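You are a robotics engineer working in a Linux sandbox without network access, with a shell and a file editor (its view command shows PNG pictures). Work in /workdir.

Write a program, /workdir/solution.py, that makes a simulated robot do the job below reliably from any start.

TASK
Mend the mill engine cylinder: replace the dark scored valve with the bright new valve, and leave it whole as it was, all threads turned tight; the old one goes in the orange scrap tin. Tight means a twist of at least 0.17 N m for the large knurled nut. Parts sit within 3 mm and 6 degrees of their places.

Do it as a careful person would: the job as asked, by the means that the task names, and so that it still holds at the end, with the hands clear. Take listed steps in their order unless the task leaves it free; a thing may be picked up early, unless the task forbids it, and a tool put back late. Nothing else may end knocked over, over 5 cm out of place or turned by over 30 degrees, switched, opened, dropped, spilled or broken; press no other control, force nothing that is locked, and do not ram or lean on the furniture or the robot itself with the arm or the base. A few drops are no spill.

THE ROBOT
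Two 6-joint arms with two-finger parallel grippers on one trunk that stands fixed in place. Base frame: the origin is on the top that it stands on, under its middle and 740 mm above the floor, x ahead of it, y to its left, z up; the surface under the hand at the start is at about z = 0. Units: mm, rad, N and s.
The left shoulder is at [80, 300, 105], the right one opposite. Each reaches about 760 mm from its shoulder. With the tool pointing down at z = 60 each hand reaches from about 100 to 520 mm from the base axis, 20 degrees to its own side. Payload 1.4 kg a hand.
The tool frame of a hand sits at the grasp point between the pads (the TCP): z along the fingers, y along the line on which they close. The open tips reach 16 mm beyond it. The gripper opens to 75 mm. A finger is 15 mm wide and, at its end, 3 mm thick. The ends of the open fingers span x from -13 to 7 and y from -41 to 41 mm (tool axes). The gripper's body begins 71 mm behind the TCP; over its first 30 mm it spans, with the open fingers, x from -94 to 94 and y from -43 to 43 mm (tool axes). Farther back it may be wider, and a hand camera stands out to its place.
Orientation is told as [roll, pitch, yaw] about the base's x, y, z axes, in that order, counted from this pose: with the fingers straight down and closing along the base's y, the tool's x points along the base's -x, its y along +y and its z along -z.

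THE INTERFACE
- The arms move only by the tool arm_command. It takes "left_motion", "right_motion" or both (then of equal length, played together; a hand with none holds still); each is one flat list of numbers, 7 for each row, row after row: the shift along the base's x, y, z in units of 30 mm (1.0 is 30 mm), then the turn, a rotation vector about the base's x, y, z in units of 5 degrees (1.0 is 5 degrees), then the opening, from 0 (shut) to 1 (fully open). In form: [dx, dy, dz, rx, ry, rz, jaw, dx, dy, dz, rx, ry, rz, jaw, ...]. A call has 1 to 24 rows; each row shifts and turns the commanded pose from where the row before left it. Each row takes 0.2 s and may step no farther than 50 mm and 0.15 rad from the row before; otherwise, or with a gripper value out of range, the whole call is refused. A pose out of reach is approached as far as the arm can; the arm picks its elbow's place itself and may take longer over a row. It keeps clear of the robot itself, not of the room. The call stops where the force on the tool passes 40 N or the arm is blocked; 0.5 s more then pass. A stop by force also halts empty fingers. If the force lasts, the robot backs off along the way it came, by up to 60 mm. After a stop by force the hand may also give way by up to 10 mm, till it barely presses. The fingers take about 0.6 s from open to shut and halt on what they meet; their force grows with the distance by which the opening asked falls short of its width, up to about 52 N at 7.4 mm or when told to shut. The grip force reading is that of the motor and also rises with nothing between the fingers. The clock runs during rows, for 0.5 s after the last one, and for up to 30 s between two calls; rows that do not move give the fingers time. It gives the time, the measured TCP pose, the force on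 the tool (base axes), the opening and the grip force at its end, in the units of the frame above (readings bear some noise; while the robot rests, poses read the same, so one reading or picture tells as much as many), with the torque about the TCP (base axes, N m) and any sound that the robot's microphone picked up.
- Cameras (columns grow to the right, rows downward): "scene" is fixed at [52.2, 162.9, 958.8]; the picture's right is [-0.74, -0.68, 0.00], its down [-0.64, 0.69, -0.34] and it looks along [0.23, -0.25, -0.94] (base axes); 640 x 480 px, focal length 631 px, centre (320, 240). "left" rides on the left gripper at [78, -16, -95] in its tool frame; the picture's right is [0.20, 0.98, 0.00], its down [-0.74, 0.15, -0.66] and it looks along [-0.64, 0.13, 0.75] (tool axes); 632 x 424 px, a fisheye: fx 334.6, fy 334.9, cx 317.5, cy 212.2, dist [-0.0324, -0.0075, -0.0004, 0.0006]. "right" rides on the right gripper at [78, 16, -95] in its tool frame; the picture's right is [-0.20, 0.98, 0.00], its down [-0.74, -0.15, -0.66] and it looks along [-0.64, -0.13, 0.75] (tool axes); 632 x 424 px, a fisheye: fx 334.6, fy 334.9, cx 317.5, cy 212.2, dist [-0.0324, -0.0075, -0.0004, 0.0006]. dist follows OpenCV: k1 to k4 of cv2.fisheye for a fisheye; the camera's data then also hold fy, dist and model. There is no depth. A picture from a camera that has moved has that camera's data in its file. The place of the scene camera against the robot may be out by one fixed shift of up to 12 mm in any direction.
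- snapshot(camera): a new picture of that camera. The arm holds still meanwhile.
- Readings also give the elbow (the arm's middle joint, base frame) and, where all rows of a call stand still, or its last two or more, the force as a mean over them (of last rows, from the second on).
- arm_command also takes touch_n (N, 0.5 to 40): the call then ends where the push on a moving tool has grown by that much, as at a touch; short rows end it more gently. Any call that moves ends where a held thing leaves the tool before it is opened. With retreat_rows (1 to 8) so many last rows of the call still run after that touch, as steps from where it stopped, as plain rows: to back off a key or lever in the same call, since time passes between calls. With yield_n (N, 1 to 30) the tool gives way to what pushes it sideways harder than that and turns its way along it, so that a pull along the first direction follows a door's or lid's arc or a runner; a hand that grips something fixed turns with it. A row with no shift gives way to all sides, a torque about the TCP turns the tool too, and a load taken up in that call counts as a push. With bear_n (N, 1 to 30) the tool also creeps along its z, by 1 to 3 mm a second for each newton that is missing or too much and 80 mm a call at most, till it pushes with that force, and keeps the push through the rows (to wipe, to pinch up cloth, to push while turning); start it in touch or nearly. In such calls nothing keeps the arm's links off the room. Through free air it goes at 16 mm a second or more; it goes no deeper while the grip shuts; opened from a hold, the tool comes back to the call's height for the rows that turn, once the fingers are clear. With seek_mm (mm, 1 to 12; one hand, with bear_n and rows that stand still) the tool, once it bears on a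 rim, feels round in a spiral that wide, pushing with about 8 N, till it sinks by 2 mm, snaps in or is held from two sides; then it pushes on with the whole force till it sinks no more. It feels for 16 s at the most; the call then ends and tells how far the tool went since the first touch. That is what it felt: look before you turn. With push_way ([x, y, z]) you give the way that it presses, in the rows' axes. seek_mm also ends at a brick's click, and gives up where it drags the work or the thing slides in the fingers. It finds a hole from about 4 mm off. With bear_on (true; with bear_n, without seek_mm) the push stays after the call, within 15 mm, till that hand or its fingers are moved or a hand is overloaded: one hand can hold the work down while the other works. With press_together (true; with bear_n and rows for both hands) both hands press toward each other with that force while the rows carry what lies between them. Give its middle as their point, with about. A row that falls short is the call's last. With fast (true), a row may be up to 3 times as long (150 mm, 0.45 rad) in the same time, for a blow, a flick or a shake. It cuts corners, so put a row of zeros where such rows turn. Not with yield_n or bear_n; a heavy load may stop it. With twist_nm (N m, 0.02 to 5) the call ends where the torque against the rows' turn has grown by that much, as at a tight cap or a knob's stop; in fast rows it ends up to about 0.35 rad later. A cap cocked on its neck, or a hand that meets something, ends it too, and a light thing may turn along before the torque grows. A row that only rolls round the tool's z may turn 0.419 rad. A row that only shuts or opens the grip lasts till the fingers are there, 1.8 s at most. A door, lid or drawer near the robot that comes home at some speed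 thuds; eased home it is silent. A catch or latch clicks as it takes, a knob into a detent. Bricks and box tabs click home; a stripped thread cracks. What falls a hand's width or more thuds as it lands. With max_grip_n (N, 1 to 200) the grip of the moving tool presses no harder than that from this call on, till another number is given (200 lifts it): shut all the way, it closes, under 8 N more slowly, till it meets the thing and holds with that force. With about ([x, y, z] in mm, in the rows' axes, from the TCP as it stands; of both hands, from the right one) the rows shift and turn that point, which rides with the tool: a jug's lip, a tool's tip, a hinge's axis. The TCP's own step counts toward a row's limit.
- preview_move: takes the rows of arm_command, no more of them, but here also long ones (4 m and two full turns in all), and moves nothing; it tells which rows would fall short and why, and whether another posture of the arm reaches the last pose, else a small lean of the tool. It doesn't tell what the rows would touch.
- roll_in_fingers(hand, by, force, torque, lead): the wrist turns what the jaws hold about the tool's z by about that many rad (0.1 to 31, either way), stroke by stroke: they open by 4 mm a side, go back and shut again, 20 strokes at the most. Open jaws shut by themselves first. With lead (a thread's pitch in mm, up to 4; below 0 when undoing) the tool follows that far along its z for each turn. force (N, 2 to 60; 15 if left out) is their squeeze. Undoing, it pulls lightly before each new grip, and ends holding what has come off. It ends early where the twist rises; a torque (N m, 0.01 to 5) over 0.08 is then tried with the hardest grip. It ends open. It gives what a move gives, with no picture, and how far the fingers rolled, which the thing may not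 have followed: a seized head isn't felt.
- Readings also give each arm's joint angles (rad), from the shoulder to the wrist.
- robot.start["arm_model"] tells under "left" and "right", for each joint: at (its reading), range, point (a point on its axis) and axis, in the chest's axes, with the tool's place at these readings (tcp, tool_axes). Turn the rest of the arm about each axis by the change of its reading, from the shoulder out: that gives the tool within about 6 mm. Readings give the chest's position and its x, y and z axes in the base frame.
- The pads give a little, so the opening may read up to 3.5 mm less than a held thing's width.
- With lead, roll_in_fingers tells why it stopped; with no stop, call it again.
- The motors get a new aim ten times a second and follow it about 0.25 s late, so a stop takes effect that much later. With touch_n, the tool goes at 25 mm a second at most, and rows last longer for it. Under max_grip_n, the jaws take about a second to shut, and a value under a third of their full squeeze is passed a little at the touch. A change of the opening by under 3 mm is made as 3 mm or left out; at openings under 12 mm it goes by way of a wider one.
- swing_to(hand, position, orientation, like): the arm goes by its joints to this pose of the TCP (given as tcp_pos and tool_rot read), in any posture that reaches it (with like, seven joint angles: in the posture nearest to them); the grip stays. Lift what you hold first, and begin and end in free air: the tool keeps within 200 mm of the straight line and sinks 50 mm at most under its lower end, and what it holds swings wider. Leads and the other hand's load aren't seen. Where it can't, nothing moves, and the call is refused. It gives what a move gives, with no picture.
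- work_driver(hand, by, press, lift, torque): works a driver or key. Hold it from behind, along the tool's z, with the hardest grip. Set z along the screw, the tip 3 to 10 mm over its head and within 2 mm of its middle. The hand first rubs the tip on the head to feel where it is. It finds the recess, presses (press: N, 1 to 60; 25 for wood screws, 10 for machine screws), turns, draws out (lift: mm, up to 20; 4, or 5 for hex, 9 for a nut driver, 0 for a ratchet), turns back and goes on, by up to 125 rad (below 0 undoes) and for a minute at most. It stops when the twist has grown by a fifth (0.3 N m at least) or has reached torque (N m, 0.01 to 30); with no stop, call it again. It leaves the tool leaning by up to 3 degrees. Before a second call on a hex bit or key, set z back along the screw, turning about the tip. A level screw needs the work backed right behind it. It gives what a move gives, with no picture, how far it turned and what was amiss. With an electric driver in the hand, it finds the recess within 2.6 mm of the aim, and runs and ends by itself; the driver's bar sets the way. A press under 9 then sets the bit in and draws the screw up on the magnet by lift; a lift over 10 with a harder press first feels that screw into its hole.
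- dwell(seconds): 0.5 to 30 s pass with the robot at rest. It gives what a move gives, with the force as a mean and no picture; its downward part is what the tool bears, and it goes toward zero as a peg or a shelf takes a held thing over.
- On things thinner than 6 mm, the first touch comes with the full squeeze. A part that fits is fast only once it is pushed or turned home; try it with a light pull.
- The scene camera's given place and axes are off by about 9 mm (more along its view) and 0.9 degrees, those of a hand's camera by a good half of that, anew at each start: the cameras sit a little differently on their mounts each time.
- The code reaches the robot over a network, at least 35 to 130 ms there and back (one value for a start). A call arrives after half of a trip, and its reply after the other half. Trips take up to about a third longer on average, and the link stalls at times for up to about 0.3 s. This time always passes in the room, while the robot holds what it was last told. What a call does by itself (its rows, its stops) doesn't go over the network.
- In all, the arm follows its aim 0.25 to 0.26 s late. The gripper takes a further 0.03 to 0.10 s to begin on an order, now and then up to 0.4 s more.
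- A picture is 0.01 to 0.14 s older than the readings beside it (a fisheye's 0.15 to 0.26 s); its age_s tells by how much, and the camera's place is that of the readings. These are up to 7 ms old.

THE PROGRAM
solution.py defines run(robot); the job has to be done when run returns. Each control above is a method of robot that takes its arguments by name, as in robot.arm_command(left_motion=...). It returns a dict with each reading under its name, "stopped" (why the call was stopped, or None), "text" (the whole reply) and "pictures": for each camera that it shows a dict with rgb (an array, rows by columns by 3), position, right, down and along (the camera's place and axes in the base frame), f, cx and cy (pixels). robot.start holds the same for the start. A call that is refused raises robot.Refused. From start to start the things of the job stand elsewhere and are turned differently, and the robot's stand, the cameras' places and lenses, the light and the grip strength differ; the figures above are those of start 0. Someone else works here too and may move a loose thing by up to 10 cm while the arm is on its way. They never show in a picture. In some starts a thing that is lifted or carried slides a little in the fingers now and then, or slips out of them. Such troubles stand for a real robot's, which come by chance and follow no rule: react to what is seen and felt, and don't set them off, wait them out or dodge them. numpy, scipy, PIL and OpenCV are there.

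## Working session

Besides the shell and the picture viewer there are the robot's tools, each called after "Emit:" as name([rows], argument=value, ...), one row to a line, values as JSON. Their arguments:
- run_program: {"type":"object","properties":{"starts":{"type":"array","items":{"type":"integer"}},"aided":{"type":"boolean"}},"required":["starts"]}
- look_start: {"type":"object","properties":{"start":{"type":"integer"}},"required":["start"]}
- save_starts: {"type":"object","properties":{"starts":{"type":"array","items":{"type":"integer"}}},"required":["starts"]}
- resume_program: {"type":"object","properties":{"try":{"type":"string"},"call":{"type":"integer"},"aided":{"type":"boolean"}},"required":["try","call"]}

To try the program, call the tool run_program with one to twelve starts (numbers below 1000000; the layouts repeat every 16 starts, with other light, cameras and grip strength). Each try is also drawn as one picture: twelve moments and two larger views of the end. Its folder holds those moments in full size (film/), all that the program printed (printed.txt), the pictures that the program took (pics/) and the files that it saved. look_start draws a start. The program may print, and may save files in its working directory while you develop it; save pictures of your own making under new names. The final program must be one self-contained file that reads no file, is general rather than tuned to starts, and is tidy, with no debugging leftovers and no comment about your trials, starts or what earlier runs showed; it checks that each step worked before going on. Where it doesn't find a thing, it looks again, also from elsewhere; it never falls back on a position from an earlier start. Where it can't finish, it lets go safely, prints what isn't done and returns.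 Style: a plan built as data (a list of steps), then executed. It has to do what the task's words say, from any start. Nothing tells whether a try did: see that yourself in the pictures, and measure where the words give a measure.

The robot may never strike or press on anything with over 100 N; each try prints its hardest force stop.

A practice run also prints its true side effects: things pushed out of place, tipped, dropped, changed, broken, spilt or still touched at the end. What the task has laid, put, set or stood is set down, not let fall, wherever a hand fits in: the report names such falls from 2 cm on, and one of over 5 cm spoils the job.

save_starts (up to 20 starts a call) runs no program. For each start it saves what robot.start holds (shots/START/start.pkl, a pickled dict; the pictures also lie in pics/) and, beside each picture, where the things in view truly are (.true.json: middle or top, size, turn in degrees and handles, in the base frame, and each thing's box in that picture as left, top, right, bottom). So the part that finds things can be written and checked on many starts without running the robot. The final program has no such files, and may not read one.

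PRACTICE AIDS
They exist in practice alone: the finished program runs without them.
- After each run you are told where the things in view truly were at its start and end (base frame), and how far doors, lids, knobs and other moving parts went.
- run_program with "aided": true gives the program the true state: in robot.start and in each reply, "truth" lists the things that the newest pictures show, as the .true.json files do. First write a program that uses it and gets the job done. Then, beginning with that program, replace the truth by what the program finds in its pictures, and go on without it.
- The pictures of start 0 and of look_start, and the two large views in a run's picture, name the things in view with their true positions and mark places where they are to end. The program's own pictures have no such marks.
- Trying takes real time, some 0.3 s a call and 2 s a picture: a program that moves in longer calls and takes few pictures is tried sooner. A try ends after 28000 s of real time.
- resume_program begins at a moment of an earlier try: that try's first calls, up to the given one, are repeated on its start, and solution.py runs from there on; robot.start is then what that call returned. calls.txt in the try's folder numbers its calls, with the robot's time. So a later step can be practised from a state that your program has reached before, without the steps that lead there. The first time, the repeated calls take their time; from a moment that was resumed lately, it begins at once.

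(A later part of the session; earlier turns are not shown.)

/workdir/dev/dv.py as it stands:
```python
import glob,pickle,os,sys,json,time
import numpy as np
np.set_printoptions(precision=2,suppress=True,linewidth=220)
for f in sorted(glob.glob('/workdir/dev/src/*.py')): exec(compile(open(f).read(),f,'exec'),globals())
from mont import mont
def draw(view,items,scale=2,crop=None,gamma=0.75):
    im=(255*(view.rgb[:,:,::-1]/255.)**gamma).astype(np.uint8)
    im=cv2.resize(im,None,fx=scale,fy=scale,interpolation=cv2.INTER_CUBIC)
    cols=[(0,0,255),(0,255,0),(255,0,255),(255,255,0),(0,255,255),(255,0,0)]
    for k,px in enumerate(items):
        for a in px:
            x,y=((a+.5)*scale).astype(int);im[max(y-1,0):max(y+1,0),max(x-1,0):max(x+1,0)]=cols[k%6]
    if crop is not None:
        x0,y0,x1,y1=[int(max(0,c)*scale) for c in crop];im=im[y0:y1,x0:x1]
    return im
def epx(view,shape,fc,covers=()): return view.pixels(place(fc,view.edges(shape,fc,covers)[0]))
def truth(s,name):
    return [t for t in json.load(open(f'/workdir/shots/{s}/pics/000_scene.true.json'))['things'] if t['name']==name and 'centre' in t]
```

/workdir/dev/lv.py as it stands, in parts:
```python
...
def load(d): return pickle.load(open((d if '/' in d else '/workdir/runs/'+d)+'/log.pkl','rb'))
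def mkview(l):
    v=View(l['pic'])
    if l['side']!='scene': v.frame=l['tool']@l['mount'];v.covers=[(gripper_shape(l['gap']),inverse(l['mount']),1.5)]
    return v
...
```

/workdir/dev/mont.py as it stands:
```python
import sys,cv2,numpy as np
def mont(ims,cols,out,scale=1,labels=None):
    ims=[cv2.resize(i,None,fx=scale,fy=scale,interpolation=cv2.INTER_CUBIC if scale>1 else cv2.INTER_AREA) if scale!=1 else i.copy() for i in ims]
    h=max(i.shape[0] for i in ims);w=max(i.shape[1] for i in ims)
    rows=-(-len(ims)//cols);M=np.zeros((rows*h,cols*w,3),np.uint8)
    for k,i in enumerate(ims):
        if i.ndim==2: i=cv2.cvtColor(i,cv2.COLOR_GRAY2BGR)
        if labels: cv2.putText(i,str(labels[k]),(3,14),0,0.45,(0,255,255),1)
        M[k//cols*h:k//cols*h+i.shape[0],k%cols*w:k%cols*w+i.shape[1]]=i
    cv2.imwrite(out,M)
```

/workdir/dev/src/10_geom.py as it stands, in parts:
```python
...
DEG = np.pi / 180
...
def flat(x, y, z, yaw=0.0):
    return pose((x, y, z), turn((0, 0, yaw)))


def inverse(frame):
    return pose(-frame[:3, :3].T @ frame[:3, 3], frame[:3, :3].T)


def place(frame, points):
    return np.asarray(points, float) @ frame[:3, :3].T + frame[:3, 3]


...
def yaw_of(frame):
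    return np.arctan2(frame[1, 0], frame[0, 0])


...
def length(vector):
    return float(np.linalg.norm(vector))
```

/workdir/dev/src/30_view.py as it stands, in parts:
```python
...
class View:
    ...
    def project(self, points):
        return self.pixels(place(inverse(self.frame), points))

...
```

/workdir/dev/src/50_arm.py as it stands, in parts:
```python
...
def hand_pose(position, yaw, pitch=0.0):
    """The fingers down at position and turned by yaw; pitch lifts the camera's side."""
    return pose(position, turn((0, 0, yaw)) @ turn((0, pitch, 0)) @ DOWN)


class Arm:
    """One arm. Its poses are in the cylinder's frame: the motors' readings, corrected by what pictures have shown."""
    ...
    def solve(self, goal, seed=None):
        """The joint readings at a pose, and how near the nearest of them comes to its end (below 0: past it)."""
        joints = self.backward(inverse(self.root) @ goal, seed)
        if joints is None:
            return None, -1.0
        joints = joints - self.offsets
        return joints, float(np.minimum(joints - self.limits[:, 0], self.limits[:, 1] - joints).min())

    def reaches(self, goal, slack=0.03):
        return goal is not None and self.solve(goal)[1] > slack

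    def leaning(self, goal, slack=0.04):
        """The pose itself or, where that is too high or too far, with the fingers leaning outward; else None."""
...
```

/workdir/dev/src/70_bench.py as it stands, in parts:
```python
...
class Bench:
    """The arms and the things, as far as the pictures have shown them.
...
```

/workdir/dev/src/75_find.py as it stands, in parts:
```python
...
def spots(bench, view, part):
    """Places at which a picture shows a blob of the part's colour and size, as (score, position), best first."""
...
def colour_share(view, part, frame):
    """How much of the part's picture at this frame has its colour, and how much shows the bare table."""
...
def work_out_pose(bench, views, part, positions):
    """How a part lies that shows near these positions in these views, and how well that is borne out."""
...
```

```bash
cd /workdir/dev; cat > t5.py <<'E'
from lv import *
st=pickle.load(open('/workdir/shots/5/start.pkl','rb'))
class R: start=st
B=Bench(R);part=B.parts['new valve'];ims=[]
for s,pairs in ((5,((18,20),(18,23),(38,40),(40,43))),(7,((18,20),(35,38),(16,20))),(9,((18,32),(16,32),(18,30))),(13,((14,18),(12,18)))):
    L={l['n']:l for l in load(f'010_start{s}')};Wi=inverse(flat(290,75,0,-np.pi/2))
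    t=[t for l in L.values() for t in (l['truth'] or []) if t['name']=='bright new valve'][-1];p=place(Wi,t['centre']);print(s,p,t['yaw']+90,t['tilt'])
    for pr in pairs:
        V=[mkview(L[n]) for n in pr];pos=[min(spots(B,v,part),key=lambda s:length(s[1]-p))[1] for v in V]
        t0=time.time();f,a=work_out_pose(B,V,part,pos)
        print('  ',pr,f[:3,3]-p,'yaw %.0f'%(yaw_of(f)/DEG),'up',f[2,:3],'%.2f'%a,np.array(colour_share(V[1],part,f)),'%.1fs'%(time.time()-t0))
        for v in V:
            c=v.project(f[:3,3]).astype(int);ims.append(draw(v,[epx(v,part.shape,inverse(v.frame)@f)],2.5,(c[0]-50,c[1]-50,c[0]+50,c[1]+50)))
mont(ims,6,'/tmp/a.png')
E
python t5.py
```

```text
5 [193. -93.  11.] 200.0 90
[(144, 0.71, [-0.0, 1.0, -0.0]), (93, 0.58, [1.0, -0.0, -0.0]), (54, 0.52, [0.0, 1.0, 0.0]), (49, 0.51, [1.0, 0.0, 0.0])]
[(144, 0.71, [-0.0, 1.0, -0.0]), (120, 0.67, [-0.0, 1.0, -0.0]), (93, 0.58, [1.0, -0.0, -0.0]), (54, 0.52, [0.0, 1.0, 0.0])]
   (18, 20) [ 0.46 -0.5   0.36] yaw 20 up [-0.    1.   -0.01] 0.71 [0.98 0.01] 3.3s
[(124, 0.73, [0.0, 1.0, -0.0]), (89, 0.61, [1.0, -0.0, -0.0]), (37, 0.42, [-0.0, 1.0, -0.0]), (30, 0.4, [1.0, 0.0, 0.0])]
[(124, 0.73, [0.0, 1.0, -0.0]), (113, 0.71, [0.0, 1.0, -0.0]), (91, 0.62, [0.0, 1.0, -0.0]), (89, 0.61, [1.0, -0.0, -0.0])]
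   (18, 23) [ 2.88 -2.6   1.69] yaw 20 up [ 0.01  1.   -0.02] 0.73 [0.99 0.  ] 3.3s
[(112, 0.66, [0.0, 1.0, -0.0]), (43, 0.45, [0.0, 1.0, 0.0]), (31, 0.41, [1.0, -0.0, -0.0]), (12, 0.34, [1.0, 0.0, -0.0])]
[(112, 0.66, [0.0, 1.0, -0.0]), (43, 0.45, [0.0, 1.0, 0.0]), (37, 0.43, [0.1, 1.0, 0.0]), (31, 0.41, [1.0, -0.0, -0.0])]
   (38, 40) [ 3.97 -1.2  -1.49] yaw 20 up [ 0.    1.   -0.01] 0.66 [1. 0.] 3.3s
[(109, 0.67, [0.0, 1.0, -0.0]), (53, 0.49, [1.0, -0.0, 0.0]), (45, 0.45, [0.0, 1.0, -0.0]), (11, 0.33, [0.0, 1.0, 0.0])]
[(109, 0.67, [0.0, 1.0, -0.0]), (94, 0.65, [-0.0, 1.0, -0.0]), (53, 0.5, [-0.0, 1.0, 0.2]), (53, 0.49, [1.0, -0.0, 0.0])]
   (40, 43) [ 1.67  0.87 -2.33] yaw 20 up [ 0.01  1.   -0.01] 0.67 [0.98 0.  ] 3.3s
7 [ 119. -109.    9.] 101.0 180
[(74, 0.65, [-0.0, 0.0, -1.0]), (39, 0.49, [-0.0, -0.0, -1.0]), (37, 0.4, [-0.0, -0.0, 1.0]), (22, 0.36, [-0.0, -0.0, 1.0])]
[(74, 0.65, [-0.0, 0.0, -1.0]), (73, 0.68, [0.1, 0.0, -1.0]), (45, 0.6, [0.1, 0.3, -0.9]), (39, 0.49, [-0.0, -0.0, -1.0])]
   (18, 20) [ 1.58 -0.82  0.52] yaw 102 up [-0.  0. -1.] 0.65 [1. 0.] 3.2s
[(63, 0.61, [0.0, -0.0, -1.0]), (27, 0.43, [-0.0, -0.0, -1.0]), (10, 0.33, [-0.0, 0.0, 1.0]), (-4, 0.29, [1.0, 0.0, 0.0])]
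[(63, 0.61, [0.0, -0.0, -1.0]), (59, 0.61, [0.0, -0.0, -1.0]), (59, 0.61, [0.0, -0.0, -1.0]), (57, 0.6, [0.0, -0.0, -1.0])]
   (35, 38) [ 1.56 -1.18 -1.9 ] yaw 101 up [ 0.   -0.02 -1.  ] 0.61 [1. 0.] 3.1s
[(75, 0.66, [0.0, 0.0, -1.0]), (44, 0.42, [0.0, -0.0, 1.0]), (31, 0.45, [-0.0, 0.0, -1.0]), (21, 0.38, [1.0, -0.0, -0.0])]
[(75, 0.66, [0.0, 0.0, -1.0]), (69, 0.68, [0.1, 0.0, -1.0]), (48, 0.64, [0.1, 0.3, -0.9]), (44, 0.42, [0.0, -0.0, 1.0])]
   (16, 20) [ 1.71 -0.77  0.93] yaw 102 up [ 0.02  0.01 -1.  ] 0.66 [1. 0.] 3.2s
9 [ 94. -82.  15.] -48.0 31
[(37, 0.41, [0.0, 1.0, -0.0]), (27, 0.39, [1.0, -0.0, 0.0]), (24, 0.38, [1.0, -0.0, 0.0]), (22, 0.36, [0.0, -0.0, 1.0])]
[(108, 0.64, [0.4, -0.3, 0.9]), (107, 0.65, [0.4, -0.3, 0.9]), (50, 0.46, [-0.2, -0.4, 0.9]), (44, 0.44, [-0.5, -0.4, 0.8])]
   (18, 32) [ 1.42 -0.67 -1.37] yaw 133 up [ 0.39 -0.35  0.85] 0.64 [1. 0.] 3.3s
[(54, 0.49, [-0.0, 1.0, -0.0]), (54, 0.47, [1.0, 0.0, -0.0]), (43, 0.42, [0.0, -0.0, 1.0]), (23, 0.38, [-0.0, 1.0, 0.0])]
[(135, 0.72, [0.4, -0.4, 0.9]), (134, 0.72, [0.4, -0.3, 0.9]), (66, 0.51, [-0.5, -0.4, 0.8]), (64, 0.52, [-0.0, -0.3, 0.9])]
   (16, 32) [ 1.23 -0.84 -1.77] yaw 133 up [ 0.39 -0.35  0.85] 0.72 [1. 0.] 3.2s
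[(34, 0.47, [1.0, 0.0, -0.0]), (28, 0.38, [1.0, -0.0, 0.0]), (18, 0.37, [1.0, -0.0, -0.0]), (18, 0.35, [0.0, -0.0, 1.0])]
[(93, 0.58, [0.4, -0.3, 0.9]), (92, 0.58, [0.4, -0.4, 0.8]), (92, 0.58, [0.4, -0.4, 0.8]), (38, 0.46, [0.9, -0.4, 0.1])]
   (18, 30) [ 1.82 -0.47 -1.27] yaw 132 up [ 0.38 -0.31  0.87] 0.58 [0.03 0.22] 3.4s
13 [106.   3.  21.] 168.0 0
[(86, 0.6, [0.0, -0.0, 1.0]), (82, 0.59, [-0.0, 0.0, 1.0]), (36, 0.55, [-0.0, -0.0, -1.0]), (33, 0.47, [1.0, -0.0, -0.0])]
[(86, 0.6, [0.0, -0.0, 1.0]), (84, 0.61, [0.0, -0.0, 1.0]), (82, 0.59, [-0.0, 0.0, 1.0]), (81, 0.62, [0.1, 0.0, 1.0])]
   (14, 18) [ 0.16  0.14 -0.86] yaw 167 up [ 0.01 -0.    1.  ] 0.60 [0.98 0.01] 3.2s
[(82, 0.57, [0.0, -0.0, 1.0]), (48, 0.54, [-0.0, -0.0, -1.0]), (14, 0.34, [-0.0, -0.0, 1.0]), (3, 0.31, [1.0, -0.0, 0.0])]
[(82, 0.57, [0.0, -0.0, 1.0]), (73, 0.54, [-0.5, 0.1, 0.8]), (72, 0.57, [0.0, 0.1, 1.0]), (52, 0.47, [-0.4, -0.0, 0.9])]
   (12, 18) [ 0.06 -0.02 -0.46] yaw 167 up [ 0. -0.  1.] 0.57 [0.98 0.01] 3.4s
```

View /tmp/a.png

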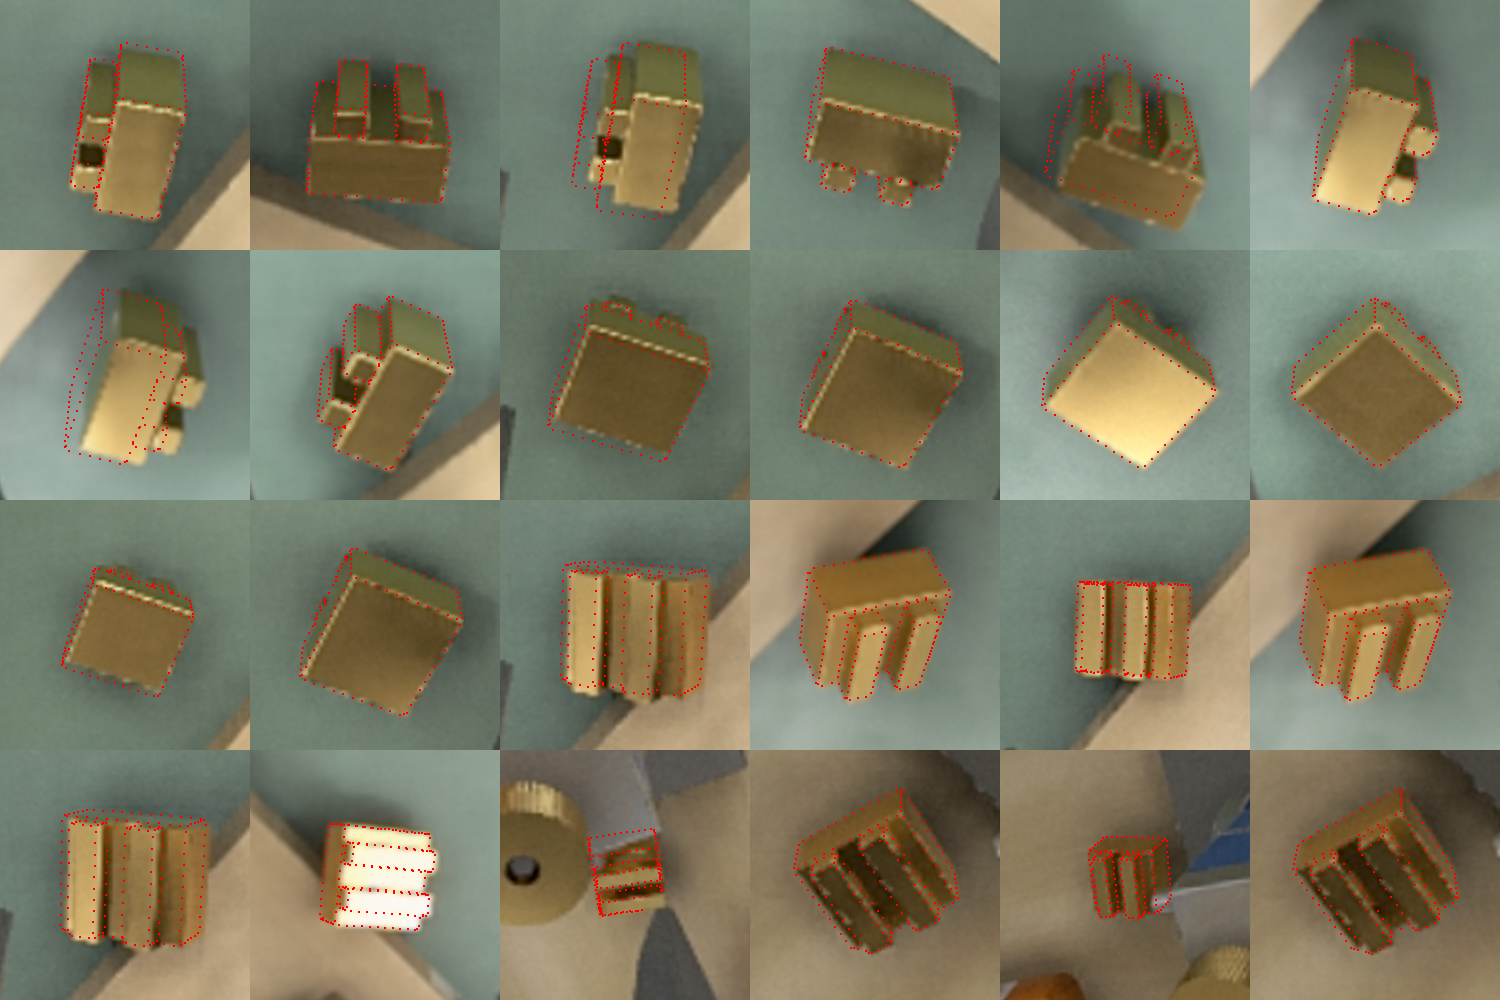

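```bash
cd /workdir/dev; cat > /tmp/k.py <<'E'
import sys;sys.path.insert(0,'/workdir/dev')
from dv import *
st=pickle.load(open('/workdir/shots/5/start.pkl','rb'))
class R: start=st
A=Arm(R,'left');print(A.limits.T)
for r,z,p in ((170,250,-25),(200,250,-25),(230,250,-25),(200,230,-20),(200,280,-35)):
    print(r,z,p,A.solve(hand_pose((60+r,300,z),0,p*DEG)))
for z in (30,75,110,150):
    o=[]
    for r in range(400,640,30):
        g=A.leaning(hand_pose((60+r,300,z),0));o.append('%d:%s'%(r,'-' if g is None else '%.0f'%(np.arccos(-g[2,2])/DEG)))
    print(z,o)
for r in (160,200,250,300,350,400,440):
    print(r,[[p for p in range(-40,41,5) if A.reaches(hand_pose((60+r,300,25),y*DEG,p*DEG))][::1][0::100]+[p for p in range(-40,41,5) if A.reaches(hand_pose((60+r,300,25),y*DEG,p*DEG))][-1:] for y in (0,30,60,90)])
t=time.time();[A.reaches(hand_pose((360,300,25),1,0.3)) for _ in range(100)];print(time.time()-t)
E
python /tmp/k.py; python - <<'E'
import pickle,glob
for s in range(16):
    st=pickle.load(open(f'/workdir/shots/{s}/start.pkl','rb'));print(s,st['left_tcp_pos'],st['right_tcp_pos'],end='\n')
E
```

```text
[[-2.58 -1.54  0.03 -1.54  0.03 -2.06]
 [ 3.02  2.06  3.05  1.54  3.11  2.06]]
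170 250 -25 (array([-0.  , -0.46,  1.66,  1.51,  1.57, -0.  ]), 0.028374495978812142)
200 250 -25 (array([-0.  , -0.37,  1.61,  1.46,  1.57, -0.  ]), 0.07708150512704282)
230 250 -25 (array([-0.  , -0.27,  1.55,  1.42,  1.57, -0.  ]), 0.11518111035191203)
200 230 -20 (array([-0.  , -0.33,  1.66,  1.46,  1.57, -0.  ]), 0.07715066598691434)
200 280 -35 (array([-0.  , -0.46,  1.58,  1.41,  1.57, -0.  ]), 0.1279671374817397)
30 ['400:0', '430:0', '460:1', '490:9', '520:17', '550:26', '580:34', '610:34']
75 ['400:0', '430:1', '460:9', '490:17', '520:26', '550:26', '580:34', '610:-']
110 ['400:1', '430:9', '460:11', '490:17', '520:26', '550:34', '580:34', '610:-']
150 ['400:9', '430:13', '460:17', '490:26', '520:34', '550:34', '580:-', '610:-']
160 [[-40, 40], [-40, 40], [-40, 40], [-35, 40]]
200 [[-40, 40], [-40, 40], [-40, 40], [-40, 40]]
250 [[-40, 30], [-40, 35], [-40, 40], [-40, 40]]
300 [[-40, 25], [-40, 30], [-40, 40], [-40, 40]]
350 [[-40, 15], [-40, 20], [-40, 35], [-40, 40]]
400 [[-40, 10], [-40, 10], [-40, 20], [-40, 40]]
440 [[-40, 0], [-40, 5], [-40, 10], [-40, 40]]
0.06782412528991699
0 [397.9, 295.4, 123.0] [398.8, -295.6, 126.5]
1 [396.6, 295.0, 111.1] [398.7, -296.5, 118.4]
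2 [397.0, 295.1, 112.9] [396.0, -295.8, 119.7]
3 [394.9, 294.9, 116.3] [398.0, -295.4, 118.9]
4 [396.9, 295.6, 114.5] [395.4, -295.9, 121.2]
5 [396.7, 294.9, 113.0] [396.7, -295.3, 119.5]
6 [397.6, 295.3, 106.6] [398.2, -295.8, 123.1]
7 [396.2, 295.2, 120.9] [397.2, -295.7, 126.6]
8 [396.2, 295.5, 112.4] [396.4, -295.9, 119.2]
9 [396.5, 295.2, 113.1] [396.6, -296.4, 119.9]
10 [396.8, 295.3, 113.4] [398.5, -295.2, 119.4]
11 [396.7, 295.7, 112.8] [397.4, -295.4, 119.1]
12 [398.0, 295.5, 113.4] [396.1, -295.0, 120.2]
13 [397.6, 295.1, 112.3] [396.5, -295.6, 119.1]
14 [399.1, 294.7, 121.0] [393.6, -294.9, 121.7]
15 [393.5, 295.5, 122.2] [398.7, -295.2, 126.5]
```

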